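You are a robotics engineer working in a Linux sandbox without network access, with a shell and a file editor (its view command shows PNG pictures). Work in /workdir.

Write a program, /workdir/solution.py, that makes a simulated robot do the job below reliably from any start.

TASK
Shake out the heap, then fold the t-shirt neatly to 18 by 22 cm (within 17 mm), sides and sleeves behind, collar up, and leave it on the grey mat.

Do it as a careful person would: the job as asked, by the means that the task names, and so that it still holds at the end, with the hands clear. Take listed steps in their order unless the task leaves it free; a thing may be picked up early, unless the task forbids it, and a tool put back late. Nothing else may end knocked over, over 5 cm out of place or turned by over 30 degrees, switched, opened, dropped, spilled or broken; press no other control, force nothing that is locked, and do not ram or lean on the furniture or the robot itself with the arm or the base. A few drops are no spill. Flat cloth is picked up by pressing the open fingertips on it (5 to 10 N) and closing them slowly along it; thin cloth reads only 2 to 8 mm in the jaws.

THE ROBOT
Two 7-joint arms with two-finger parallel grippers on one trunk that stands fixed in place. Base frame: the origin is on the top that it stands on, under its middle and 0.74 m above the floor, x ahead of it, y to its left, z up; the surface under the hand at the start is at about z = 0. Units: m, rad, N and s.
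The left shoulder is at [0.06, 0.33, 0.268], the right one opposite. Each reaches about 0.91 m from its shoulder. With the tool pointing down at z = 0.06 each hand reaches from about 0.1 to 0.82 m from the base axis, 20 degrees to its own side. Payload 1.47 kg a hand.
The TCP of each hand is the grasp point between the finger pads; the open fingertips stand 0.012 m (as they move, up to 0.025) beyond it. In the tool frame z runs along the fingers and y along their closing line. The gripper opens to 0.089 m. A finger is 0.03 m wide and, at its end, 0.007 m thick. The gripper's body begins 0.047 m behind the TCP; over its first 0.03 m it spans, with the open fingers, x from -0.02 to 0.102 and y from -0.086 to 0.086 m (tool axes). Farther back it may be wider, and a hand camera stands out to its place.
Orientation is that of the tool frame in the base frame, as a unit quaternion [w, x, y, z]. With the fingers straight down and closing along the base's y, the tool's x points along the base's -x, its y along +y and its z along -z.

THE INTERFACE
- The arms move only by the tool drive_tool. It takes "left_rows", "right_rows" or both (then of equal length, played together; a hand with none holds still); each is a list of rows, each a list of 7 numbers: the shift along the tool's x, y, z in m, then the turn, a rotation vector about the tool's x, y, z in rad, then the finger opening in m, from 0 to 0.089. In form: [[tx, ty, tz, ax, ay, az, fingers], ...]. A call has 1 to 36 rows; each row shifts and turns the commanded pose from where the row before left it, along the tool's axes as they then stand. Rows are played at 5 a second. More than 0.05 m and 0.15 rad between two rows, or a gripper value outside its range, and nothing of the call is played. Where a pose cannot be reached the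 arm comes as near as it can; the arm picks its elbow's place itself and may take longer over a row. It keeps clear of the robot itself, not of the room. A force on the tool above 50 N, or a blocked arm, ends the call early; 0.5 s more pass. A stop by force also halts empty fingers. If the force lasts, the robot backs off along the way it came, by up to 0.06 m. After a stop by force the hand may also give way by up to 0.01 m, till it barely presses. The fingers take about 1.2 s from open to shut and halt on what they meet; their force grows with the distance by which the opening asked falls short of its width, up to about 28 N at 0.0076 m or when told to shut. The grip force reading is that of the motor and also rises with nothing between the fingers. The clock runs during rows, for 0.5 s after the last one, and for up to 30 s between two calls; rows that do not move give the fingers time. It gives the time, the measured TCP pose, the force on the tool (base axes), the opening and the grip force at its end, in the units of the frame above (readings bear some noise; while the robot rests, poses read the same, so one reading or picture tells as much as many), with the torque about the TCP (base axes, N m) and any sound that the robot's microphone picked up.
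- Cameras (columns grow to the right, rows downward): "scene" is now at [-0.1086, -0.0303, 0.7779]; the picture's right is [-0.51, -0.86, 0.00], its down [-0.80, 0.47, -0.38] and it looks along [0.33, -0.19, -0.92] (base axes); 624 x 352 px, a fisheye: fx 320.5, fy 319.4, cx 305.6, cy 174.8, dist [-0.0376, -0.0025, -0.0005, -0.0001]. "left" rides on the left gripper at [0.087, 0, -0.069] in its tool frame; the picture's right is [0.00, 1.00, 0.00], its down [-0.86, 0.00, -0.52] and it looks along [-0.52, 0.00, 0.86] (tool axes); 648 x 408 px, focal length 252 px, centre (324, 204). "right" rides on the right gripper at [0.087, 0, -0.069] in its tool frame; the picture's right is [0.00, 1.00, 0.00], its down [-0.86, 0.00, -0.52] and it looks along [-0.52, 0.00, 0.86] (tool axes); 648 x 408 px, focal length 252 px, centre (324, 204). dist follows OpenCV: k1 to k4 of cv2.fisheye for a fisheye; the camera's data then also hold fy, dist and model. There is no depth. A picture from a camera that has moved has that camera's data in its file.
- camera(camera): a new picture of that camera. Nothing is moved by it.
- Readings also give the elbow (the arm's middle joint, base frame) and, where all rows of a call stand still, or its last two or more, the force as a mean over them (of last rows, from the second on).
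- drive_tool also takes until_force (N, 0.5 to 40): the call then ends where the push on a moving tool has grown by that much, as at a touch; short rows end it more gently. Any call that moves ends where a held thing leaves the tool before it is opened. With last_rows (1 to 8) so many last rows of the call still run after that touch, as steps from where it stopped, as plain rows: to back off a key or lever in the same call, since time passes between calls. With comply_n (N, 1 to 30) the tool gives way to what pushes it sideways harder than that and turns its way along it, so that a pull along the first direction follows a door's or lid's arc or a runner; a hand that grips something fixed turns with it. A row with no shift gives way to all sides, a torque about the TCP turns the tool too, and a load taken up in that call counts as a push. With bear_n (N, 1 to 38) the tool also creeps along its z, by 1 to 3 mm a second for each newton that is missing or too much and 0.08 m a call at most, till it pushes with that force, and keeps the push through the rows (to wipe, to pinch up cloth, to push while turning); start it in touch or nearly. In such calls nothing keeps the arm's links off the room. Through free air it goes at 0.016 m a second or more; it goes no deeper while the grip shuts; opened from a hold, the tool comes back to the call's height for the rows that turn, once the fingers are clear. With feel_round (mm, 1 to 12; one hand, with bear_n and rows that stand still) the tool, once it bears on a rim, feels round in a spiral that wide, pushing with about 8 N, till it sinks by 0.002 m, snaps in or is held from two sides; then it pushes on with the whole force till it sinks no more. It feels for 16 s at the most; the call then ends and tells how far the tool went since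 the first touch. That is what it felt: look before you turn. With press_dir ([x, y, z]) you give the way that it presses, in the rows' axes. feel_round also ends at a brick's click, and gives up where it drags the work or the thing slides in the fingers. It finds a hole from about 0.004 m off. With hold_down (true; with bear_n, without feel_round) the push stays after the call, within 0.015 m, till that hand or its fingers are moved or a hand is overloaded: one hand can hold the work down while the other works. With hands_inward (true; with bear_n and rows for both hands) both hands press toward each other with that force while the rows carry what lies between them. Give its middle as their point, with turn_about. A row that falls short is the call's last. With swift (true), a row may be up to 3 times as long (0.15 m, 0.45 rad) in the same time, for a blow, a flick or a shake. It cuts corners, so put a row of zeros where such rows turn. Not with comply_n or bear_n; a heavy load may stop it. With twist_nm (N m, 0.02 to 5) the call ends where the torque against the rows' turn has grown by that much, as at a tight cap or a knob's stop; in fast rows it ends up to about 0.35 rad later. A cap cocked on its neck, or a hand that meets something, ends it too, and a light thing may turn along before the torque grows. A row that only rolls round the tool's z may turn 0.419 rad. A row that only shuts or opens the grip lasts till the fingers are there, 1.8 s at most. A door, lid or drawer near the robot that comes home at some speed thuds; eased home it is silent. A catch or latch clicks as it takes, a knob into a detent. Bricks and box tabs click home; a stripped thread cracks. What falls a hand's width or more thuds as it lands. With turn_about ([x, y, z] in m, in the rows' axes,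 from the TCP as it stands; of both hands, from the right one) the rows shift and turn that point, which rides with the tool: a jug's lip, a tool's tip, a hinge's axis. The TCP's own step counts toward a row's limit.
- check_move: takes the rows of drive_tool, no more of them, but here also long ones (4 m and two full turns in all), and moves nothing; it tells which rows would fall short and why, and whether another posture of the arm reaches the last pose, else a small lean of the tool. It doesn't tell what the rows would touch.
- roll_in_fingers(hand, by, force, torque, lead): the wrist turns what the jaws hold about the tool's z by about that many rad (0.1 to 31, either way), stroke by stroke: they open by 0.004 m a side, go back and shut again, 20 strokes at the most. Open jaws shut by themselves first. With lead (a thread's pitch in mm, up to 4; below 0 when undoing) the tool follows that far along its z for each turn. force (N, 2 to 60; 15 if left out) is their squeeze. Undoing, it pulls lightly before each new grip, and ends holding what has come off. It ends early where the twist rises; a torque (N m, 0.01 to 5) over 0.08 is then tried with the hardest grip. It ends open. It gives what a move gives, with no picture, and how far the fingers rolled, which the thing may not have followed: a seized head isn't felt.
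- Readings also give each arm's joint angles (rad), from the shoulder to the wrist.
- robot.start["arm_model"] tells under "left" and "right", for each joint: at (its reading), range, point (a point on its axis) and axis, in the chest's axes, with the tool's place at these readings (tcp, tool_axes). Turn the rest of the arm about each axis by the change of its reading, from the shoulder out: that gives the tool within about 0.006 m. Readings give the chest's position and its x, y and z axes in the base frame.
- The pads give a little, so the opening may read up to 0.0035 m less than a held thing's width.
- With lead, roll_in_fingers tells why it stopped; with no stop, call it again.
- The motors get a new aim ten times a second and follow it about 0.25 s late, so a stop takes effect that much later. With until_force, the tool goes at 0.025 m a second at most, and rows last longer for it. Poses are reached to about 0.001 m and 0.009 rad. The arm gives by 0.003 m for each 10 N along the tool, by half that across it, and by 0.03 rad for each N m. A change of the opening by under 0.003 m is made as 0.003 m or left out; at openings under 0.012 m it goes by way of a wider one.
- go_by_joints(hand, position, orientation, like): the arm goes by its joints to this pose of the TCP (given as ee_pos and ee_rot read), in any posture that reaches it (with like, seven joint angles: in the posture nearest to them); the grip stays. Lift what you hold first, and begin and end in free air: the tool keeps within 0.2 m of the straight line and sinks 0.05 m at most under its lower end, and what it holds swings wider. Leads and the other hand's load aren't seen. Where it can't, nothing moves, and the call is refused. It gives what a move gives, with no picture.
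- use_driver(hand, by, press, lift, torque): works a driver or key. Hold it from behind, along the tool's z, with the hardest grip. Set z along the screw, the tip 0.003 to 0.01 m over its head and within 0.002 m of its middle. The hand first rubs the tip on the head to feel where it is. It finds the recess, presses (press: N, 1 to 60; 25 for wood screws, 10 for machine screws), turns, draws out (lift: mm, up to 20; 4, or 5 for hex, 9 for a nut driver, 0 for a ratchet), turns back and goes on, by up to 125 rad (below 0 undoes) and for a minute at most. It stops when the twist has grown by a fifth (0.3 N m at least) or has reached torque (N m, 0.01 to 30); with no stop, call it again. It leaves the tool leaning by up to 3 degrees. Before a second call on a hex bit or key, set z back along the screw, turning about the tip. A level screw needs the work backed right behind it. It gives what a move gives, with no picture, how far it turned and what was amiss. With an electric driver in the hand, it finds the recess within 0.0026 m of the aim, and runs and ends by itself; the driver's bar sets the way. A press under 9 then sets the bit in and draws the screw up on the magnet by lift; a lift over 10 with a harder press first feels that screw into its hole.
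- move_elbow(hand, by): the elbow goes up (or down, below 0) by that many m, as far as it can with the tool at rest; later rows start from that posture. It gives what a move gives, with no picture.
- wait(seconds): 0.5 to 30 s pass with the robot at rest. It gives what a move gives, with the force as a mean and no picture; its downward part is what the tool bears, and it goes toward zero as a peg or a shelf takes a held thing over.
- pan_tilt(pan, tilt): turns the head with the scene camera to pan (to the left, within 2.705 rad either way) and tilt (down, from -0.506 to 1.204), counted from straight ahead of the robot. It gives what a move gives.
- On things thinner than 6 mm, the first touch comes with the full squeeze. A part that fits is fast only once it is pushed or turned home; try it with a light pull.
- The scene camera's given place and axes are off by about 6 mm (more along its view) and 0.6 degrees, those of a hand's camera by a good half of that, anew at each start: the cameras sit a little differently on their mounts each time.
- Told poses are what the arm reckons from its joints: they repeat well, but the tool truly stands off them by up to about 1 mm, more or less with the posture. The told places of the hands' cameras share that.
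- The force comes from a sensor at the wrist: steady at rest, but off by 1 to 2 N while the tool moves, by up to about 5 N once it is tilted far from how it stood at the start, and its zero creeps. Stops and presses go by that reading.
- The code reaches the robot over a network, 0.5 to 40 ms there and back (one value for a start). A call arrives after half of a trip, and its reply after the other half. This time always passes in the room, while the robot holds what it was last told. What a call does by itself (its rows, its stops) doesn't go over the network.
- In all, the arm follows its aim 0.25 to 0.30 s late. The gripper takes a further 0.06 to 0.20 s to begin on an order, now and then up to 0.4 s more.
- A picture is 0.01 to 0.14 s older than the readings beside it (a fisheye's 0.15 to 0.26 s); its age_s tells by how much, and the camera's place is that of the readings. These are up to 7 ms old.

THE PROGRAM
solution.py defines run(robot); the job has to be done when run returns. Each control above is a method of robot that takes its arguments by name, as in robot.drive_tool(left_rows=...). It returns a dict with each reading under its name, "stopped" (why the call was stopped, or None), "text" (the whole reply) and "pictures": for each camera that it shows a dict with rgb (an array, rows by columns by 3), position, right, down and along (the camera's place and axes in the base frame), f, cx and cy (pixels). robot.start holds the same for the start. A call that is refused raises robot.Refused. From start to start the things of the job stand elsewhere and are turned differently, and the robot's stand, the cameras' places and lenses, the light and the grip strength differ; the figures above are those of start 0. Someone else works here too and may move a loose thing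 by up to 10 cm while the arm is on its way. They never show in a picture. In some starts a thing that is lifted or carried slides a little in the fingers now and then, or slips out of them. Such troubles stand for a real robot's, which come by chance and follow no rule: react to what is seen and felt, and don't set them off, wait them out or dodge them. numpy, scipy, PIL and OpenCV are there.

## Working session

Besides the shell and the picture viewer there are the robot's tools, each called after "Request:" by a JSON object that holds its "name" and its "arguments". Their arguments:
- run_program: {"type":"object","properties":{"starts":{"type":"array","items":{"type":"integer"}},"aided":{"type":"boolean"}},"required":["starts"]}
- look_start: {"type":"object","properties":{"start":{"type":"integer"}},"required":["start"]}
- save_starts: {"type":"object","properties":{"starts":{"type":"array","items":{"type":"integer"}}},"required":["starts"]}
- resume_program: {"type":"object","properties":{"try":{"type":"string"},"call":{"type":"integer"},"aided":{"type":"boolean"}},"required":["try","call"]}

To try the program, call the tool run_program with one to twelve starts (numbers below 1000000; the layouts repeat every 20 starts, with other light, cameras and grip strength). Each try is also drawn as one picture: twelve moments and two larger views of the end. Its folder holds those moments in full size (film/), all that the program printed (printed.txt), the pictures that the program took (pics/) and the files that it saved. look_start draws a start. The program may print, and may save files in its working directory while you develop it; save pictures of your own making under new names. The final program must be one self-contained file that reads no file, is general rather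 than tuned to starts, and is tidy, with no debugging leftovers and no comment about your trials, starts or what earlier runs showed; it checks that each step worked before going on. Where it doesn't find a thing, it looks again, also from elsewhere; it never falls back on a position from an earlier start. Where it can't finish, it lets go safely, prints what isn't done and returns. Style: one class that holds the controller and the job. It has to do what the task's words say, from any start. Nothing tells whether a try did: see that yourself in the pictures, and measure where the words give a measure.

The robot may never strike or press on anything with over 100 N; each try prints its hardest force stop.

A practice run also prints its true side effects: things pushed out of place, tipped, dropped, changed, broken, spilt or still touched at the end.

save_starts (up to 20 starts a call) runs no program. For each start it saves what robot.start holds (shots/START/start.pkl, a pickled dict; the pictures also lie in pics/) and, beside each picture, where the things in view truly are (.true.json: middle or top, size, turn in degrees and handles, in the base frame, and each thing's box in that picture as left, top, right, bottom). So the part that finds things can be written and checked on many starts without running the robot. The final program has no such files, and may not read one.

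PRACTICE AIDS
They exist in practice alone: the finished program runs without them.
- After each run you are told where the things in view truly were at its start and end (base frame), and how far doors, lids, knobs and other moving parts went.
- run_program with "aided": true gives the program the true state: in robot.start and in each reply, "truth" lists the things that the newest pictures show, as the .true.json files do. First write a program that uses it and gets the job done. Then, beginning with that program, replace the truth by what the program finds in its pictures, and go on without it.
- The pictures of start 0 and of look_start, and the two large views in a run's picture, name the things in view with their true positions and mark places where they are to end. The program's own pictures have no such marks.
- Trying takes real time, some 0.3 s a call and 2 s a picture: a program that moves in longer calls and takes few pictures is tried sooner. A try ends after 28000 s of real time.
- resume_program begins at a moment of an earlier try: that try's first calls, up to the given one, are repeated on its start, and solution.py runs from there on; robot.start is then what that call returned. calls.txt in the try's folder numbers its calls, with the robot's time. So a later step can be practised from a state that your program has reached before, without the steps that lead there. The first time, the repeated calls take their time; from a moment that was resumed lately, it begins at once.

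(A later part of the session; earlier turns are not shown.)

```bash
cd /workdir && cat src/b_vision.py
```

```text
# ---------------------------------------------------------------- pictures

def project(picture, points):
    offset = np.asarray(points, np.float32) - np.float32(picture["position"])
    x, y, z = (offset @ np.float32(picture[axis]) for axis in ("right", "down", "along"))
    if picture.get("model") == "fisheye":
        radius = np.hypot(x, y) + 1e-9
        angle = np.arctan2(radius, z)
        scale = angle * np.polyval([*picture["dist"][::-1], 1], angle ** 2) / radius
        scale = np.where(angle < 1.2, scale, 1e4)
    else:
        scale = 1 / np.maximum(z, 1e-4)
    return np.stack([picture["cx"] + picture["f"] * x * scale,
                     picture["cy"] + picture.get("fy", picture["f"]) * y * scale], -1).astype(np.float32)


def clear_of_fingers(picture, opening):
    """The pixels of a hand's picture that its own fingers don't cover."""
    camera = dict(picture, position=[0.087, 0, -0.069], right=[0, 1, 0], down=[-0.854, 0, -0.52],
                  along=[-0.52, 0, 0.854])
    clear = np.ones(picture["rgb"].shape[:2], np.uint8)
    tip = 0.029 - 0.13 * opening
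    for side in (1, -1):
        corners = [[x, side * (opening / 2 + y), z] for x in (-0.018, 0.018)
                   for y, z in ((-0.006, tip), (0.012, tip), (-0.006, -0.05), (0.028, -0.035))]
        cv2.fillConvexPoly(clear, cv2.convexHull(project(camera, corners).astype(np.int32)), 0)
    return clear


def from_above(picture, opening=None, height=0.005):
    """A picture laid onto the table's grid as yellowness, redness and lightness, and what it covers."""
    red, green, blue = np.moveaxis(np.log(cv2.GaussianBlur(np.float32(picture["rgb"]), (0, 0), 0.7) + 6), -1, 0)
    clear = np.ones(red.shape, np.uint8) if opening is None else clear_of_fingers(picture, opening)
    yellow = 2 * green - red - blue
    others = yellow[(yellow < 0.3) & (clear > 0)]
    yellow -= np.median(others) if others.size else 0
    pixels = project(picture, np.dstack([GRID, np.full(GRID.shape[:2], height)]))
    layers = (cv2.remap(np.float32(layer), pixels, None, cv2.INTER_LINEAR) for layer in (yellow, red - blue, green, clear))
    yellow, red, light, seen = layers
    return SimpleNamespace(yellow=yellow, red=red, light=light, seen=seen > 0.99)


def merged(view, earlier):
    """A view with its gaps filled from an earlier one."""
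    if earlier is None:
        return view
    layers = {name: np.where(view.seen, layer, getattr(earlier, name)) for name, layer in vars(view).items()}
    return SimpleNamespace(**layers)


def opened(mask, size):
    return cv2.morphologyEx(mask.astype(np.uint8), cv2.MORPH_OPEN, np.ones((size, size), np.uint8)) > 0


def largest_patch(mask):
    """The contour of a mask's largest patch, or None if it is small."""
    contours = cv2.findContours(mask.astype(np.uint8), cv2.RETR_EXTERNAL, cv2.CHAIN_APPROX_NONE)[0]
    contour = max(contours, key=cv2.contourArea, default=None)
    return None if contour is None or cv2.contourArea(contour) * CELL ** 2 < 0.002 else contour


def filled(contour):
    return cv2.drawContours(np.zeros(GRID.shape[:2], np.uint8), [contour], 0, 1, -1) > 0


def find_shirt(view, free=True):
    """The largest yellow patch of a view, or None; what is blue within it, and free of other things, is its print."""
    contour = largest_patch(opened((view.yellow > 0.28) & view.seen, 2))
    if contour is None:
        return None
    yellow = filled(contour)
    hull = filled(cv2.convexHull(contour))
    printed = opened(hull & (yellow | free) & view.seen & (view.red < np.median(view.red[yellow]) - 1.12), 3)
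    contour = largest_patch(yellow | (distance_from(printed) < 0.005) & hull)
    mask, edge = filled(contour), contour[:, 0, ::-1] * CELL + GRID_CORNER
    outside = distance_from(mask) - distance_from(~mask)
    return SimpleNamespace(mask=mask, edge=edge, cells=GRID[mask], area=mask.sum() * CELL ** 2,
                           middle=(edge.min(0) + edge.max(0)) / 2, print=GRID[printed],
                           outside=cv2.GaussianBlur(outside, (0, 0), 0.7),
                           cut=edge[sample(distance_from(~view.seen), edge) < 0.005])


def misfit(shirt, frame, part):
    """How far, on average, a part of the shirt's pattern is from the outline seen."""
    errors = [abs(sample(shirt.outside, place(frame, part[:, :2] + step * part[:, 2:])) - step)
              for step in (-0.005, 0.005)]
    return np.minimum((errors[0] + errors[1]) / 2, 0.015).mean(-1)


def refine_pattern(shirt, start, part):
    """The frame near a given one at which a part of the pattern lies best on the outline seen, and its misfit."""
    pivot = part[None, :, :2].mean(1)

    def changed(change):
        frame = start + change * [1, 1, 5]
        frame[:2] += (turned(start, pivot) - turned(frame, pivot))[0]
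        return frame

    found = optimize.minimize(lambda change: misfit(shirt, changed(change), part), np.zeros(3), method="Nelder-Mead",
                              options=dict(initial_simplex=0.005 * np.eye(4, 3), xatol=3e-4, fatol=1e-5))
    return changed(found.x), found.fun


def fit_pattern(shirt, part, angles=np.arange(0, 2 * np.pi, 0.1)):
    """The frame, at about one of these headings, at which a part of the pattern fits best, and its misfit."""
    frames = np.array([[*point, angle] for point in shirt.edge[::3] for angle in angles])
    frames[:, :2] -= turned(frames, part[None, len(part) // 2, :2])[:, 0]
    rough = misfit(shirt, frames, part[::1 + len(part) // 40])
    return min((refine_pattern(shirt, start, part) for start in frames[np.argsort(rough)[:8]]), key=lambda fit: fit[1])


def locate(shirt, face_up):
    """The frame of a shirt that lies partly open, and which part shows it: "all", "hem", "yoke" or None."""
    frame, error = fit_pattern(shirt, pattern())
    NOTE('whole', frame, error, face_up)
    if error < V['rough'] and shirt.area > 0.12:
        return frame, "all"
    frame, error = fit_pattern(shirt, HEM)
    NOTE('hem', frame, error)
    if error < 0.0045 and shirt.area > 0.085:
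        return frame, "hem"
    fits = [fit_pattern(shirt, part) for part in (YOKE, *YOKES)]
    frame, error = min((fits[0][0], fits[0][1] + 0.0008), *fits[1:], key=lambda fit: fit[1])
    NOTE('yoke', frame, error)
    if error < (0.006 if face_up else V['yoke']) and shirt.area > (0.06 if face_up else 0.072):
        return frame, "yoke"
    return None, None


def edge_from(shirt, frame, start, direction):
    """Where the outline is met on the way from a point of the shirt; all in the shirt's frame."""
    points = np.asarray(start) + np.arange(0, 0.35, 0.001)[:, None] * direction
    return points[np.argmax(sample(shirt.outside, place(frame, points)) > 0)]


def side_edge(shirt, frame, side):
    reaches = [side * edge_from(shirt, frame, (0, along), [side, 0])[0] for along in np.arange(0.03, 0.39, 0.02)]
    return side * np.quantile(reaches, 0.8)


def hem_edge(shirt, frame):
    return np.median([edge_from(shirt, frame, (across, 0.1), [0, -1])[1] for across in np.arange(-0.06, 0.07, 0.02)])


def top_edge(shirt, frame, across):
    return edge_from(shirt, frame, (across, 0.33), [0, 1])[1]


def spread(shirt, frame, side):
    """For one side of an open shirt: how far the collar stands out from the shoulder and the sleeve from the middle."""
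    collar = max(top_edge(shirt, frame, side * across) for across in np.arange(0.02, 0.065, 0.005))
    return collar - top_edge(shirt, frame, side * 0.085), (side * local(frame, shirt.edge)[:, 0]).max()


def on_cloth(shirt, point):
    """The nearest point that lies just within the outline."""
    cells = GRID[shirt.outside < -0.002]
    return cells[norm(cells - point).argmin()]


def inward(shirt, point):
    """The direction from a point near the outline to the cloth round it."""
    return unit(heading(shirt.cells[norm(shirt.cells - point) < 0.04].mean(0) - point))


def find_tips(shirt):
    """The corners that stick out of the outline: where to pinch each, its direction and how blunt it is."""
    hull = cv2.convexHull(np.float32(shirt.edge))[:, 0]
    tips = []
    for point in hull:
        way_in = inward(shirt, point)
        blunt = (norm(shirt.cells - point) < 0.04).sum() * CELL ** 2 / (np.pi * 0.04 ** 2)
        tips.append(SimpleNamespace(point=point + 0.012 * way_in, direction=heading(-way_in), blunt=blunt))
    kept = []
    for tip in sorted(tips, key=lambda tip: tip.blunt):
        if all(norm(tip.point - other.point) > 0.04 for other in kept):
            kept.append(tip)
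    return kept


def against_mat(view):
    """Redness and lightness of a view compared with those of the mat, on which the robot stands."""
    ahead = view.seen & (view.yellow < 0.2) & (GRID[..., 0] > 0.09) & (norm(GRID) < 0.24)
    if ahead.sum() < 300:
        return None
    return view.red - np.median(view.red[ahead]), view.light - np.median(view.light[ahead])


def map_table(views):
    """Boxes of the mat, of the table and of the room that the arms may use. Later views count more."""
    red, light, yellow, seen = np.zeros((4, *GRID.shape[:2]), np.float32)
    for view in views:
        colours = against_mat(view)
        if colours:
            red[view.seen], light[view.seen] = (layer[view.seen] for layer in colours)
            yellow[view.seen], seen[view.seen] = view.yellow[view.seen], 1
    wood = opened((red > 0.23) & (light > np.maximum(0.4 - 2.4 * red, -1.0)), 2)
    wood[[0, -1]] = wood[:, [0, -1]] = False
    grey = opened((abs(red) < 0.14) & (abs(light) < 0.4), 3)
    rim = GRID[wood & (distance_from(~wood) < 1.5 * CELL) & (yellow < 0.1)]
    angles = np.radians(np.arange(0, 90, 0.5))
    bins = np.arange(-1.5, 1.5, 0.008)
    frame = np.array([0.18, 0, max(angles, key=lambda angle: sum(
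        (np.histogram(rim @ unit(angle + turn), bins)[0] ** 2).sum() for turn in (0, np.pi / 2)))])

    pieces = ndimage.label(wood)[0]
    mat = ndimage.label(grey)[0]
    mat = mat == np.argmax(np.bincount(mat[norm(GRID - frame[:2]) < 0.2])[1:]) + 1
    wood &= np.isin(pieces, pieces[distance_from(mat) < 0.015])

    steps = np.arange(0, 1.1, CELL)
    ends = np.zeros((3, 2, 2))
    for axis, (side, sign) in itertools.product((0, 1), enumerate((-1, 1))):
        rays = np.stack(np.meshgrid(sign * steps, np.arange(-0.55, 0.55, 0.005)), -1)
        rays = place(frame, rays[..., ::-1] if axis else rays)
        on_wood, on_mat, dark, known = (sample(np.float32(layer), rays) > 0.5
                                        for layer in (wood & (yellow < 0.2), mat, light < -0.35, seen))
        index = np.arange(len(rays))
        first, last = on_wood.argmax(1), len(steps) - 1 - on_wood[:, ::-1].argmax(1)
        beside_mat = (first > 8) & on_mat[index, first - 8]
        outermost = on_wood.any(1)
        outermost &= abs(last - np.quantile(last[outermost], 0.8)) < 15
        beyond = outermost[:, None] & (abs(steps - steps[last, None] - 0.15) < 0.09)
        NOTE('floor', axis, side, dark[beyond].sum() / (known[beyond].sum() + 300), known[beyond].sum())
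        floor = dark[beyond].sum() > 0.35 * (known[beyond].sum() + 300)
        table = np.median(steps[last[outermost]]) + CELL
        rim = np.median(steps[first[beside_mat]]) if beside_mat.any() else table
        ends[:, side, axis] = sign * np.array([rim, table, table + 0.5 * floor])
    return [SimpleNamespace(frame=frame, low=low, high=high) for low, high in ends]
```

```bash
cd /workdir && sed -n 1,330p src/c_job.py
```

```text
# ---------------------------------------------------------------- paths, in the shirt's frame

def arc(start, end, yaw, drop, rise, count):
    """Poses that carry a pinched point over a fold and bring it down again."""
    angles = np.linspace(0, np.pi, count)
    part = (1 - np.cos(angles)) / 2
    way = np.subtract(end, start)
    path = np.zeros((count, 6))
    path[:, :2] = start + part[:, None] * way
    path[:, 2] = TOUCH + rise * norm(way) / 2 * np.sin(angles) + drop * part
    path[:, 3] = yaw
    return path


def side_paths(side, line, points, count):
    """The paths of points on one side of the shirt in a fold along across = line."""
    return [arc((across, along), (2 * line - across + side * V['short'], along), np.pi / 2, V['side_drop'], V['rise'], count)
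            for across, along in points]


def half_paths(points, hem, count):
    """The paths of the two shoulders when they are folded down toward the hem."""
    return [arc((across, along), (across, 2 * (hem + LENGTH) - along + V['top_short']), 0, V['top_drop'], V['top_rise'], count)
            for across, along in points]


def usual_paths(fold):
    if fold == HALF:
        return half_paths([(0.066, 0.41), (-0.066, 0.41)], 0, 5)
    return side_paths(fold, fold * WIDTH / 2, [(fold * 0.23, 0.31), (fold * 0.15, 0.03)], 4)


def lay_profile(depth):
    """Distance from the end and height of hands that shake out and lay down cloth that hangs so deep."""
    return np.array([[0.45 * depth, min(depth + 0.13, 0.57)], [depth + 0.035, depth + TOUCH + 0.03],
                     [depth - 0.04, depth + TOUCH - 0.025], [0.6 * depth - 0.01, 0.6 * depth + TOUCH],
                     [0.3 * depth + 0.015, 0.3 * depth + TOUCH + 0.015], [0.04, TOUCH + 0.035], [0, TOUCH + 0.004]])


def framed(frames, point, turn):
    """The frames that stand at a point of these frames, turned by an angle."""
    return np.concatenate([place(frames, [point])[..., 0, :], frames[..., 2:] + turn], -1)


def overall(*margins):
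    """One figure for several clearances: the least counts most."""
    margins = np.minimum(np.stack(np.broadcast_arrays(*margins)), COMFORT)
    return margins.min(0) + 0.1 * (margins.mean(0) - margins.min(0))


def insisting(margin):
    """What a clearance adds to a plan's worth: little while there is room, and a steep loss where there is none."""
    return 0.3 * np.minimum(margin - COMFORT, 0) + 5 * np.minimum(margin - 0.005, 0)


SHOULDERS = np.array([[-0.14, 0.39], [0.14, 0.39]])    # where the left and the right hand hold the shirt


def for_left_hand(frame, face_up, point):
    """Whether the left hand has to hold this side of the shirt, for it to be laid face down."""
    return int((local(frame, point)[0] > 0) == face_up)


class Setback(Exception):
    """A step didn't go as planned; the hands let go and the shirt is looked at anew."""


class Refusal(Setback):
    """The robot refused a call, and nothing moved."""


class ShirtFolder:
    def __init__(self, robot):
        self.robot = robot
        self.reading = robot.start
        self.pose = {hand: REST[hand].copy() for hand in HANDS}
        self.opening = {hand: WIDE for hand in HANDS}
        self.random = np.random.default_rng(0)
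        self.mat = self.table = self.room = None
        self.elbow_room = {hand: np.full(len(BEARINGS), 0.14) for hand in HANDS}
        self.clutter = np.zeros(GRID.shape[:2], bool)
        self.from_clutter = distance_from(self.clutter)
        self.shirt = self.expected = self.frame = self.last_held = None
        self.hangs, self.folds, self.setbacks = [], [], 0

    # ------------------------------------------------------------ controls

    def call(self, control, **arguments):
        try:
            reply = getattr(self.robot, control)(**arguments)
        except self.robot.Refused as refusal:
            raise Refusal(f"{control} was refused: {refusal}")
        self.reading = {**self.reading, **reply}
        if reply.get("stopped"):
            self.halted(reply["stopped"])
        return reply

    def halted(self, reason):
        """Takes note of where the hands stand after a move that ended early, and gives the step up."""
        for hand in HANDS:
            self.pose[hand][:3] = self.position(hand)
            self.pose[hand][3] += wrap(heading(self.rotation(hand).apply([1, 0, 0])) - self.pose[hand][3])
        raise Setback(reason)

    def position(self, hand):
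        return np.array(self.reading[hand + "_ee_pos"])

    def rotation(self, hand):
        return Rotation.from_quat(np.roll(self.reading[hand + "_ee_rot"], -1))

    def lean(self, hand, pose):
        """The lean of a pose with what the arm needs added to it in free air."""
        offset = pose[..., :2] - SHOULDER[hand]
        radius, out = norm(offset), unit(heading(offset))
        at = np.stack([radius, pose[..., 2], np.interp(heading(offset), BEARINGS, self.elbow_room[hand])]) / 0.01
        least, most = (ndimage.map_coordinates(table, at.reshape(3, -1), order=1, mode="nearest").reshape(radius.shape)
                       for table in (LEAST_LEAN, MOST_LEAN))
        asked = (pose[..., 4:] * out).sum(-1)
        added = (np.clip(asked, least, np.maximum(least, most)) - asked) * np.clip((pose[..., 2] - 0.035) / 0.025, 0, 1)
        return pose[..., 4:] + added[..., None] * out

    def orientation(self, hand, pose):
        lean, yaw = self.lean(hand, pose), pose[3] - wrist_excess(hand, pose)
        return Rotation.from_rotvec([lean[1], -lean[0], 0]) * Rotation.from_euler("xz", [np.pi, yaw])

    def view(self, camera, height=0.005):
        picture = self.call("camera", camera=camera)["pictures"][camera]
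        return from_above(picture, self.opening.get(camera), height)

    def go(self, hand, pose, posture):
        self.call("go_by_joints", hand=hand, position=pose[:3].tolist(), like=[*map(float, posture)],
                  orientation=np.roll(self.orientation(hand, pose).as_quat(), 1).tolist())
        self.pose[hand] = pose.copy()

    def straighten(self, hand):
        """Brings an arm to rest in its plain posture."""
        self.go(hand, REST[hand], PLAIN_POSTURE)

    def elbow(self, hand, pose):
        """Where the elbow stands, seen from above, when it is in line with a hand at this pose."""
        offset = pose[..., :2] - SHOULDER[hand]
        out = unit(heading(offset))
        return SHOULDER[hand] + arm_shape(norm(offset), pose[..., 2], (self.lean(hand, pose) * out).sum(-1))[1][..., None] * out

    def elbow_drift(self, hand):
        """How far the elbow stands to the left of the line from the shoulder to the hand."""
        bearing = heading(self.pose[hand][:2] - SHOULDER[hand])
        return (self.reading[hand + "_elbow"][:2] - SHOULDER[hand]) @ unit(bearing + np.pi / 2)

    def align_elbow(self, hand):
        """Takes an elbow that has drifted far, or toward a wall, back in line with its hand, if that is in free air."""
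        pose, drift = self.pose[hand], self.elbow_drift(hand)
        bearing = heading(pose[:2] - SHOULDER[hand])
        elbow = np.array(self.reading[hand + "_elbow"][:2])
        gap, gap_in_line = (inside(self.room, at) - ELBOW_RADIUS for at in (elbow, elbow - drift * unit(bearing + np.pi / 2)))
        if pose[2] > 0.055 and (abs(drift) > 0.05 or gap < min(0.05, gap_in_line - 0.008)):
            posture = np.multiply(self.reading[hand + "_joint angles"], [0, 1, 0, 1, 0, 1, 0])
            twist = wrist_angle(hand, pose) - wrist_excess(hand, pose)
            posture[[0, 6]] = np.multiply([-bearing, twist], 1 if hand == "left" else -1)
            with contextlib.suppress(Refusal):
                self.go(hand, pose, posture)

    def rows_before_pause(self, hand, path):
        """How much of a path may be played before the elbow, which lags behind the arm's swing, needs aligning."""
        bearings = heading(path[:, :2] - SHOULDER[hand])
        swing = bearings - heading(self.pose[hand][:2] - SHOULDER[hand])
        drift = self.elbow_drift(hand) + 0.17 * swing
        gap = inside(self.room, self.elbow(hand, path) + drift[:, None] * unit(bearings + np.pi / 2)) - ELBOW_RADIUS
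        return np.argmax([*(abs(swing) > np.where(gap < 0.025, 0.25, 0.9))[:36], True]) or 1

    def play(self, paths, **options):
        """Plays one row for each pose of the hands' paths, with pauses for the elbows."""
        paths = {hand: np.array(path) for hand, path in paths.items()}
        while len(next(iter(paths.values()))):
            count = 36 if options else min(self.rows_before_pause(hand, path) for hand, path in paths.items())
            rows = {hand + "_rows": [] for hand in paths}
            for hand, path in paths.items():
                position, rotation = self.position(hand), self.rotation(hand)
                for pose in path[:count]:
                    goal = self.orientation(hand, pose)
                    row = [*rotation.inv().apply(pose[:3] - position), *(rotation.inv() * goal).as_rotvec()]
                    rows[hand + "_rows"].append([*map(float, row), self.opening[hand]])
                    position, rotation, self.pose[hand] = pose[:3], goal, pose.copy()
                paths[hand] = path[count:]
            self.call("drive_tool", **rows, **options)
            if any(norm(self.position(hand) - self.pose[hand][:3]) > 0.025 for hand in paths):
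                self.halted("an arm fell short of its aim")
            for hand in paths:
                self.align_elbow(hand)

    def move(self, paths, step=0.045):
        """Moves the hands together through the poses of their paths, in rows that aren't too long."""
        dense = {hand: [] for hand in paths}
        last = {hand: (self.position(hand), self.rotation(hand)) for hand in paths}
        starts = {hand: np.r_[self.position(hand), self.pose[hand][3:]] for hand in paths}
        for goals in zip(*paths.values()):
            for count in range(1, 120):
                legs = {hand: np.linspace(starts[hand], goal, count + 1)[1:] for hand, goal in zip(paths, goals)}
                turns = {hand: Rotation.concatenate([last[hand][1]] + [self.orientation(hand, pose) for pose in leg])
                         for hand, leg in legs.items()}
                if all(norm(leg[0, :3] - last[hand][0]) <= step
                       and (turns[hand][:-1].inv() * turns[hand][1:]).magnitude().max() < 0.135
                       for hand, leg in legs.items()):
                    break
            else:
                raise Setback("a wrist can't follow the way")
            for hand, leg in legs.items():
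                dense[hand] += list(leg)
                starts[hand], last[hand] = leg[-1], (leg[-1, :3], turns[hand][-1])
        self.play(dense)

    def swing(self, hand, start, goal, count=10):
        """A path through free air that keeps its distance from the arm's own base."""
        offsets = np.array([start[:2], goal[:2]]) - SHOULDER[hand]
        radii, bearings = np.linspace(*norm(offsets), count), np.linspace(*heading(offsets), count)
        path = np.linspace(start, goal, count)
        path[:, :2] = SHOULDER[hand] + radii[:, None] * unit(bearings)
        return path

    def travel(self, goals):
        """Takes empty hands to these poses, and the other one to rest, by the clearest of a few ways."""
        goals = {**REST, **goals}
        mixed = [{**self.pose, hand: pose} for hand in HANDS for pose in (goals[hand], REST[hand])]
        ways = [[goals]] + [[halfway, goals] for halfway in mixed] + [[REST, goals]]
        ways += [[REST, {**REST, hand: goals[hand]}, goals] for hand in HANDS]
        ways += [[{**self.pose, hand: REST[hand]}, REST, goals] for hand in HANDS]
        enough = min(self.clearance(self.pose), self.clearance(goals), 0.02) - 0.002

        def paths(way):
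            stops = [self.pose] + way
            return {hand: np.vstack([self.swing(hand, a[hand], b[hand])[1:] for a, b in zip(stops, stops[1:])])
                    for hand in HANDS}

        chosen = max(map(paths, ways), key=lambda plan: min(self.clearance(plan).min(), enough))
        self.note('travel', self.clearance(chosen).min(), enough)
        chosen = {hand: path for hand, path in chosen.items() if abs(path - self.pose[hand]).max() > 1e-3}
        if chosen:
            self.move({hand: path[2::3] for hand, path in chosen.items()})

    # ------------------------------------------------------------ what is clear

    def arm(self, hand, pose):
        """Discs that cover an arm seen from above (gripper, camera, wrist, forearm), and how far
        it stays from its limits, the walls and the robot's posts."""
        offset, lean, yaw = pose[..., :2] - SHOULDER[hand], self.lean(hand, pose), pose[..., 3] - wrist_excess(hand, pose)
        radius, out = norm(offset), unit(heading(offset))
        body, wrist, jaw = pose[..., :2] - 0.08 * lean, pose[..., :2] - 0.26 * lean, 0.03 * unit(yaw + np.pi / 2)
        forearm = [wrist + (SHOULDER[hand] - wrist) * part for part in (0, 0.17, 0.35, 0.55, 0.75)]
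        discs = np.stack([body + jaw, body - jaw, body + 0.07 * unit(yaw)] + forearm, -2)
        stretch, elbow = arm_shape(radius, pose[..., 2], (lean * out).sum(-1))
        elbow = SHOULDER[hand] + elbow[..., None] * out
        posts = norm(discs[..., :4, None, :] - POSTS[:, :2]) - DISC_RADII[:4, None] - POSTS[:, 2]
        posts[..., 2:] += 0.2 * np.maximum(pose[..., 2] - 0.05, 0)[..., None, None]
        margins = [2 * (0.64 - stretch), stretch - 0.135, posts.min((-1, -2)), norm(elbow - [-0.07, 0]) - 0.14,
                   pose[..., 0] - V['x_min'], norm(discs[..., 4:, :]).min(-1) - 0.09,
                   (inside(self.room, discs) - DISC_RADII).min(-1) - 0.01, elbow_margin(self.room, elbow, out)]
        return discs, np.min(margins, 0)

    def clearance(self, plan):
        """For each step of a plan (hand: poses), how far the arms stay from limits, walls and each other."""
        (left, left_margin), (right, right_margin) = (self.arm(hand, plan.get(hand, REST[hand])) for hand in HANDS)
        gaps = norm(left[..., :, None, :] - right[..., None, :, :]) - DISC_RADII[:, None] - DISC_RADII
        return np.minimum(gaps.min((-1, -2)), np.minimum(left_margin, right_margin))

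    def ground(self, points):
        """How far cloth at these points lies from the table's edges, the robot and other things."""
        posts = (norm(points[..., None, :] - POSTS[:, :2]) - POSTS[:, 2]).min(-1)
        return np.minimum(np.minimum(inside(self.table, points), posts), sample(self.from_clutter, points) - 0.04)

    def grips(self, paths, orders=None):
        """Every way of giving these paths to the hands, each with its clearance."""
        spots = np.array([path[..., 0, :2] for path in paths])
        on_table = np.minimum(inside(self.table, spots) - 0.015, sample(self.from_clutter, spots) - 0.03).min(0)
        for hands in orders or itertools.permutations(HANDS, len(paths)):
            for turns in itertools.product((0, np.pi), repeat=len(paths)):
                plan = {hand: unwound(hand, path, turn) for hand, path, turn in zip(hands, paths, turns)}
                twist = sum(abs(wrist_angle(hand, path[..., 0, :])) for hand, path in plan.items())
                excess = np.max([abs(wrist_excess(hand, path)).max(-1) for hand, path in plan.items()], 0)
                margin = np.minimum(self.clearance(plan).min(-1), on_table)
                yield plan, np.minimum(margin, COMFORT - 0.06 * excess) - 0.0003 * twist - 0.005 * excess

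    def best_grip(self, paths, orders=None):
        return max(self.grips(paths, orders), key=lambda grip: grip[1])

    def grip_margin(self, paths, orders=None):
        return np.max([margin for _, margin in self.grips(paths, orders)], 0)

    def search(self, footprint, headings, score):
        """The frame that scores best among those, in a range of headings, at which a footprint lies on the table."""
        frames = self.random.uniform([0.08, -0.5, headings[0]], [0.75, 0.6, headings[1]], (40000, 3))
        points = place(frames, footprint[::6])
        rough = np.minimum(self.ground(points), points[..., 0] - 0.03).min(-1)
        frames = frames[rough >= min(-0.03, np.sort(rough)[-600])][:2000]
        for sectors, keep, spread in ((12, 4, 0.03), (12, 3, 0.02), (12, 2, 0.012), (4, 3, 0.008), (1, 6, 0.004)):
            frames = frames[np.argsort(-score(frames))]
            sector = np.digitize(frames[:, 2], np.linspace(*headings, sectors + 1)[1:-1])
            best = np.vstack([frames[sector == number][:keep] for number in range(sectors)])
            near = np.repeat(best, 15, 0)
            frames = np.vstack([best, near + self.random.normal(0, spread, near.shape) * [1, 1, 3]])
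        scores = score(frames)
        return frames[scores.argmax()], scores.max()

    # ------------------------------------------------------------ looking

    def survey(self):
        """Looks round with the head, and returns its views."""
        views = []
        for pan in (1.4, -1.4, 0.0):
            self.call("pan_tilt", pan=pan, tilt=1.0)
            views.append(self.view("scene", 0.0))
        return views

    def look_down(self, point, opening=WIDE, height=0.005):
        """A view from high above that shows as much as it can round a point of the table."""
        reach, level, lean = np.mgrid[0.3:0.66:0.02, 0.44:0.57:0.04, 0:0.55:0.05].reshape(3, -1, 1)
        options = []
        for hand in HANDS:
            bearing = heading(point - SHOULDER[hand])
            out = unit(bearing)
            poses = np.c_[SHOULDER[hand] + reach * out, level, bearing + 0 * lean, lean * out]
            tilt = self.lean(hand, poses) @ out
            beyond = (poses[:, :2] - point) @ out + 0.087 * np.cos(tilt) - 0.069 * np.sin(tilt)
            above = poses[:, 2] + 0.087 * np.sin(tilt) + 0.069 * np.cos(tilt)
            shown = np.minimum(above * np.tan(tilt + 0.134) + beyond, above * np.tan(0.8 - tilt) - beyond)
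            margin = np.minimum(self.clearance({hand: poses}), 0.02)
            worth = np.minimum(shown, 0.29) + 6 * margin - 0.1 * abs(beyond) - 0.1 * above
            options.append((worth.max(), hand, poses[worth.argmax()]))
        _, hand, pose = max(options, key=lambda option: option[0])
        self.opening = {hand: opening for hand in HANDS}
```

```bash
cd /workdir && sed -n 330,640p src/c_job.py
```

```text
        self.opening = {hand: opening for hand in HANDS}
        self.travel({hand: pose})
        if abs(self.reading[hand + "_opening"] - opening) > 0.005:
            self.move({hand: [pose] * 6})
        return self.view(hand, height)

    def note_clutter(self, view, shirt):
        """Takes note of other things on the table, where the shirt doesn't hide it."""
        colours = against_mat(view)
        if colours:
            seen = view.seen & (inside(self.table, GRID) > 0) & (shirt.outside > 0.004 if shirt else True)
            self.clutter[seen] = opened((colours[0] < -0.35) & seen & (norm(GRID) > 0.1), 4)[seen]
            self.from_clutter = distance_from(self.clutter)

    def places_to_look(self):
        """Where the shirt is expected, then where the head sees it, then all over the table."""
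        if self.expected is not None:
            yield self.expected
        self.travel({})
        for view in self.survey():
            view.seen &= inside(self.table, GRID) > -0.1
            shirt = find_shirt(view)
            if shirt:
                yield shirt.middle
        for across in (-0.55, 0.55, 0.0):
            yield np.array([0.35, across])

    def look(self):
        """Finds the shirt and sees all of it from above."""
        for point in self.places_to_look():
            view = None
            for opening in (WIDE, WIDE, 0.012):
                view = merged(self.look_down(point, opening, 0.005 + 0.004 * len(self.folds)), view)
                view.seen &= inside(self.table, GRID) > -0.2
                shirt = find_shirt(view, self.from_clutter > 0.015)
                self.note_clutter(view, shirt)
                if shirt is None or not len(shirt.cut) and norm(shirt.middle - point) < 0.12:
                    break
                point = 0.65 * shirt.middle + 0.35 * shirt.cut.mean(0) if len(shirt.cut) else shirt.middle
            if shirt:
                self.shirt, self.expected = shirt, shirt.middle
                self.note('look', shirt.middle, shirt.area, len(shirt.print), not len(shirt.cut))
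                return shirt
        raise Setback("the shirt is nowhere to be seen")

    def shift_seen(self, hand, point):
        """By how much the cloth round a point lies otherwise under the hand than it did from high above."""
        view = self.view(hand)
        near = (norm(GRID - point) < 0.06) & view.seen
        cells, cloth = GRID[near][::3], view.yellow[near][::3] > 0.28
        shifts = np.mgrid[-8:9, -8:9].reshape(2, -1).T * CELL
        wrong = ((sample(self.shirt.outside, cells - shifts[:, None]) < 0) != cloth).mean(1)
        best = np.argmin(wrong + 1.5 * norm(shifts))
        self.note('hover', hand, shifts[best], wrong[best], wrong[len(shifts) // 2])
        if wrong[best] > 0.25:
            raise Setback("the shirt no longer lies where it was seen")
        return shifts[best]

    # ------------------------------------------------------------ handling cloth

    def pinch(self, poses):
        """Presses the open fingertips on the cloth at these poses and closes them slowly; a hand that catches
        nothing tries farther in.  Returns for each hand how far from its pose it found the cloth."""
        self.opening.update({hand: V['span'] for hand in poses})
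        self.travel({hand: np.r_[pose[:2], HOVER, pose[3:]] for hand, pose in poses.items()})
        shifts = {hand: self.shift_seen(hand, pose[:2]) for hand, pose in poses.items()}
        empty = poses
        for depth in (0, 0.008, 0.016):
            spots = {hand: pose[:2] + shifts[hand] + depth * inward(self.shirt, pose[:2]) for hand, pose in empty.items()}
            self.opening.update({hand: V['span'] for hand in empty})
            self.move({hand: [np.r_[spot, height, poses[hand][3:]] for height in (0.07, TOUCH + 0.006)]
                       for hand, spot in spots.items()})
            self.opening.update({hand: 0.0 for hand in empty})
            rows = [[0.0] * 6 + [V['span'] * part] for part in V['parts']]
            self.call("drive_tool", **{hand + "_rows": rows for hand in empty}, bear_n=6)
            empty = {hand: pose for hand, pose in empty.items() if not self.holds(hand)}
            if not empty:
                break
            self.note('miss', list(empty))
        self.check_held(poses)
        return shifts

    def holds(self, hand):
        return self.opening[hand] == 0 and self.reading[hand + "_opening"] > 0.0006

    def check_held(self, hands):
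        self.note('held', [(hand[0], self.reading[hand + "_opening"], self.position(hand), self.reading[hand + "_ft_force"]) for hand in hands])
        for hand in hands:
            if not self.holds(hand):
                raise Setback(f"the {hand} hand holds no cloth")

    def release(self, hands, onward=(0, 0)):
        """Opens the hands and lifts them, stroking the pinched edge flat on their way."""
        self.opening.update({hand: V['let'] for hand in hands})
        self.move({hand: [self.pose[hand]] * 2 for hand in hands})
        step = V['stroke'] * np.r_[onward, 0.25 * norm(np.array(onward)), 0, 0, 0]
        ends = {hand: self.pose[hand] + step for hand in hands}
        self.move({hand: [end, np.r_[end[:2], max(HOVER, end[2] + 0.03), end[3:]]] for hand, end in ends.items()})

    def shake(self, hands, stroke):
        jerk = np.r_[stroke, 0, 0, 0]
        self.play({hand: [self.pose[hand] + part * jerk for part in (1, 1, 0, 0) * 2] for hand in hands}, swift=True)
        self.check_held(hands)

    def stretch(self, limit):
        """Draws the hands apart until the cloth between them is taut, and returns their distance."""
        while True:
            line = (self.pose["left"] - self.pose["right"])[:2]
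            forces = np.subtract(self.reading["right_ft_force"], self.reading["left_ft_force"])
            pull = forces[:2] @ line / norm(line) / 2
            self.note('stretch', norm(line), pull)
            if pull > 2 or norm(line) > limit:
                return norm(line)
            step = np.r_[line / norm(line) * (0.012 if pull < 0.7 else 0.005), 0, 0, 0, 0]
            self.move({"left": [self.pose["left"] + step], "right": [self.pose["right"] - step]})

    def let_go(self):
        """Lowers whatever the hands hold onto the table, opens them and brings them to rest."""
        steps = [lambda: self.lower([*filter(self.holds, HANDS)]), lambda: self.release(HANDS), lambda: self.travel({})]
        for step in steps + [lambda hand=hand: self.straighten(hand) for hand in HANDS]:
            try:
                step()
            except Setback as setback:
                print("While letting go:", setback)

    def lower(self, hands):
        if hands and max(self.pose[hand][2] for hand in hands) > HOVER:
            middle = np.mean([self.pose[hand][:2] for hand in hands], 0)
            shifts = np.mgrid[-15:16, -15:16].reshape(2, -1).T * 0.02
            plan = {hand: np.array([np.r_[self.pose[hand][:2] + shift, 0.08, self.pose[hand][3:]] for shift in shifts])
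                    for hand in HANDS if self.opening[hand] == 0}
            ground = np.min([self.ground(plan[hand][:, :2]) for hand in hands] + [self.ground(middle + shifts)], 0)
            best = np.argmax(np.minimum(ground, 0.2) + 2 * insisting(self.clearance(plan)) - 0.05 * norm(shifts))
            self.move({hand: [np.r_[poses[best, :2], self.pose[hand][2:]], poses[best]] for hand, poses in plan.items()})
            self.expected = middle + shifts[best]

    # ------------------------------------------------------------ shaking out and laying down

    def carrying(self, hold, frames, width, start):
        """The hands' paths from the start, by the place for shaking, to a held edge laid down at these frames.

        The cloth trails along the frame's heading; hold.side tells on which side of it the left hand is."""
        profile = lay_profile(hold.depth)
        centres = place(frames, profile[:, :1] * [0, 1])
        heights = np.broadcast_to(profile[:, 1], centres.shape[:-1])
        first = np.mean([pose[:2] for pose in start.values()], 0)
        lift = max(0.2, next(iter(start.values()))[2])
        part = np.linspace(0, 1, 5)[:-1]
        centres = np.concatenate([first + part[:, None] * (centres[..., :1, :] - first), centres], -2)
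        heights = np.concatenate([lift + np.sqrt(part) * (heights[..., :1] - lift), heights], -1)
        part = np.r_[part, np.ones(len(profile))]

        def poses(places, yaws):
            return np.concatenate([places, np.stack([heights, yaws, 0 * yaws, 0 * yaws], -1)], -1)

        if len(start) == 1:
            (hand, pose), = start.items()
            return {hand: poses(centres, heading(centres - SHOULDER[hand]) + wrist_angle(hand, pose) * (1 - part))}
        line = (start["left"] - start["right"])[:2]
        before, after = (wrap(angle - np.pi / 2) for angle in (heading(line), frames[..., 2] - hold.side * np.pi / 2))
        turn = (after - before)[..., None] * part
        half = np.where(part < 1, norm(line), width)[:, None] / 2 * unit(heading(line) + turn)
        return {hand: poses(centres + sign * half, start[hand][3] + turn) for hand, sign in zip(HANDS, (1, -1))}

    def plan_lay(self, hold, width, start):
        """The best frame for laying down what is held, with its worth; None where there is no room."""
        def clearance(frames):
            plan = self.carrying(hold, frames, width, start)
            excess = np.max([abs(wrist_excess(hand, path)).max(-1) for hand, path in plan.items()], 0)
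            things = sample(self.from_clutter, place(frames, hold.footprint)).min(-1) - 0.04
            return np.min([self.clearance(plan).min(-1), things, COMFORT * (1 - excess / hold.twist)], 0)

        frame, worth = self.search(hold.footprint, hold.headings, lambda frames: hold.worth(frames) + insisting(clearance(frames)))
        self.note('plan', hold.name, frame, worth, clearance(frame), hold.worth(frame))
        if clearance(frame) > -0.005:
            return SimpleNamespace(hold=hold, start=start, frame=frame, worth=worth)

    def shake_out(self, lay):
        """Pinches the cloth, lifts it, shakes it out and lays it down as planned."""
        hold, start, frame = lay.hold, lay.start, lay.frame
        self.note(hold.name, start, frame, lay.worth)
        self.hangs.append(hold.name)
        self.pinch(start)
        width = norm((start["left"] - start["right"])[:2]) if len(start) == 2 else 0
        self.move({hand: path[:5] for hand, path in self.carrying(hold, frame, width, start).items()})
        self.shake(start, [0, 0, -0.12])
        if len(start) == 2:
            width = self.stretch(hold.width) - 0.012
            start = {hand: self.pose[hand] for hand in HANDS}
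            if hold.width - width > 0.06:
                frame = (self.plan_lay(hold, width, start) or lay).frame
            self.move({hand: path[1:5] for hand, path in self.carrying(hold, frame, width, start).items()})
            self.shake(start, [*(0.08 * unit(frame[2])), 0])
            self.call("wait", seconds=V['settle'])
        self.move({hand: path[5:] for hand, path in self.carrying(hold, frame, width, start).items()})
        self.check_held(start)
        self.expected = place(frame, [[0, 0.45 * hold.depth]])[0]
        self.last_held = frame[:2]
        self.release(start)

    def best_lay(self, lays):
        return max(filter(None, lays), key=lambda lay: lay.worth, default=None)

    def by_tip(self, shirt, frame, face_up):
        """A plan to shake the cloth out by one corner and to lay it down as a strip.

        Where the shirt's frame is known, that is a corner of the hem, and the strip's ends come to lie
        at the hands that will lay the shirt face down."""
        options = []
        for tip in find_tips(shirt):
            path = np.array([[*tip.point, height, tip.direction, 0, 0] for height in (TOUCH, HOVER)])
            plan, margin = self.best_grip([path])
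            worth = norm(tip.point - shirt.cells.mean(0)) - 0.2 * tip.blunt + min(margin, 0.02)
            worth += self.random.normal(0, 0.005 + 0.03 * self.setbacks)
            headings = (-np.pi, np.pi)
            if frame is not None:
                worth -= 0.5 * local(frame, tip.point)[1]
                headings = np.array([0.55, 2.6]) - np.pi * for_left_hand(frame, face_up, tip.point)
            elif self.in_a_row("tip"):
                worth += 0.5 * norm(tip.point - self.last_held)
            if margin > -0.005:
                options.append((worth, {hand: path[0] for hand, path in plan.items()}, headings))
        footprint = patch((0, 0.02), (0.3, 0.12), (0.5, 0.06))

        def worth(frames):
            ends = [place_poses(frames, [[0, along, TOUCH, np.pi / 2, 0, 0]]) for along in (0, 0.48)]
            return overall(self.ground(place(frames, footprint)).min(-1), self.grip_margin(ends),
                           COMFORT - 0.05 * norm(place(frames, [[0, 0.25]])[..., 0, :] - MIDDLE))

        for _, start, headings in sorted(options, key=lambda option: -option[0]):
            hold = SimpleNamespace(name="tip", depth=0.46, headings=headings, twist=3, footprint=footprint, worth=worth)
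            lay = self.plan_lay(hold, 0, start)
            if lay:
                return lay

    def ends_hold(self, name, sleeve_sides):
        """The hold by a sleeve and the opposite hem corner; the sleeve comes to lie on one of these sides."""
        shoulders = [[[*point, TOUCH, 0, 0, 0]] for point in SHOULDERS]

        def worth(frames):
            yokes = [framed(frames, (-0.135 * side, -0.125), -0.68 * side) for side in sleeve_sides]
            onward = [self.grip_margin([place_poses(yoke, path) for path in shoulders], [HANDS]) for yoke in yokes]
            ground = self.ground(place(frames, [[-0.25, 0], [0.25, 0], [-0.12, 0.28], [0.12, 0.28]]))
            return overall(ground[..., :2].min(-1), 0.5 * ground[..., 2:].min(-1) + 0.01, np.mean(onward, 0),
                           COMFORT - 0.05 * norm(place(frames, [[0, 0.13]])[..., 0, :] - MIDDLE))

        return SimpleNamespace(name=name, depth=0.3, width=0.52, side=LEFT, headings=(-1.6, 1.6), twist=3,
                               footprint=patch((0, 0.26), (0.3, 0.17)), worth=worth)

    def by_ends(self, shirt, frame, face_up):
        """A plan to shake the cloth out by its two farthest corners, which lays its shoulders open.

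        Where the shirt's frame is known, these are on a diagonal, and the plan lays it face down."""
        pairs = []
        for a, b in itertools.permutations(find_tips(shirt), 2):
            line = a.point - b.point
            merit = norm(line) - 0.03 * (a.blunt + b.blunt) + self.random.normal(0, 0.003)
            if frame is None:
                hold, fits = self.ends_hold("ends", (RIGHT, LEFT)), line[1] > 0
            else:
                rise = line @ unit(frame[2])
                hold = self.ends_hold("diagonal", [-np.sign(rise)])
                fits = abs(rise) > 0.2 and for_left_hand(frame, face_up, a.point) > for_left_hand(frame, face_up, b.point)
            if fits and norm(line) > 0.37:
                pairs.append((merit, a.point, b.point, hold))
        lays, needed = [], -np.inf
        for merit, a, b, hold in sorted(pairs, key=lambda pair: -pair[0]):
            if merit < needed or len(lays) > 4:
                break
            paths = [np.array([[*point, height, heading(a - b), 0, 0] for height in (TOUCH, HOVER)]) for point in (a, b)]
            plan, margin = self.best_grip(paths, [HANDS])
            if margin > -0.005:
                lays.append(self.plan_lay(hold, hold.width, {hand: path[0] for hand, path in plan.items()}))
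            if any(lays):
                needed = max(needed, merit - (0 if frame is None else 0.02))
        return self.best_lay(lays)

    def by_shoulders(self, shirt, frame):
        """A plan to shake the shirt out by its shoulders and to lay it, same face up, where it can be folded."""
        points = [(across, along + np.clip(top_edge(shirt, frame, across) - along - 0.003, -0.012, 0.006))
                  for across, along in SHOULDERS]
        paths = [np.array([[*on_cloth(shirt, point), height, frame[2] - np.pi / 2, 0, 0] for height in (TOUCH, HOVER)])
                 for point in place(frame, points)]
        depth = SHOULDERS[0, 1] - V['lost']
        footprint = patch((-0.04, 0.1), (0.04, 0.25), (0.14, 0.2), (depth, 0.16))
        sleeves = np.array([[across, along] for across in (-0.21, 0.21) for along in np.arange(0, depth, 0.05)])

        def worth(frames):
            passing = (norm(place(frames, sleeves)[..., None, :] - POSTS[:2, :2]) - POSTS[:2, 2]).min((-1, -2))
            return self.prospect(framed(frames, (0, depth), np.pi), []) + np.minimum(passing, 0)

        hold = SimpleNamespace(name="shoulders", depth=depth, width=V['sh_width'], side=RIGHT, headings=(1.55, 4.75), twist=0.5,
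                               footprint=footprint, worth=worth)
        lays = []
        for plan, margin in sorted(self.grips(paths, [HANDS]), key=lambda grip: -grip[1]):
            if margin > -0.005 and not any(lay and lay.worth > -0.005 for lay in lays):
                lays.append(self.plan_lay(hold, hold.width, {hand: path[0] for hand, path in plan.items()}))
        lay = self.best_lay(lays)
        if lay and max(self.fold_margin(framed(lay.frame, (0, depth), np.pi), side) for side in (RIGHT, LEFT)) > 0:
            return lay
```

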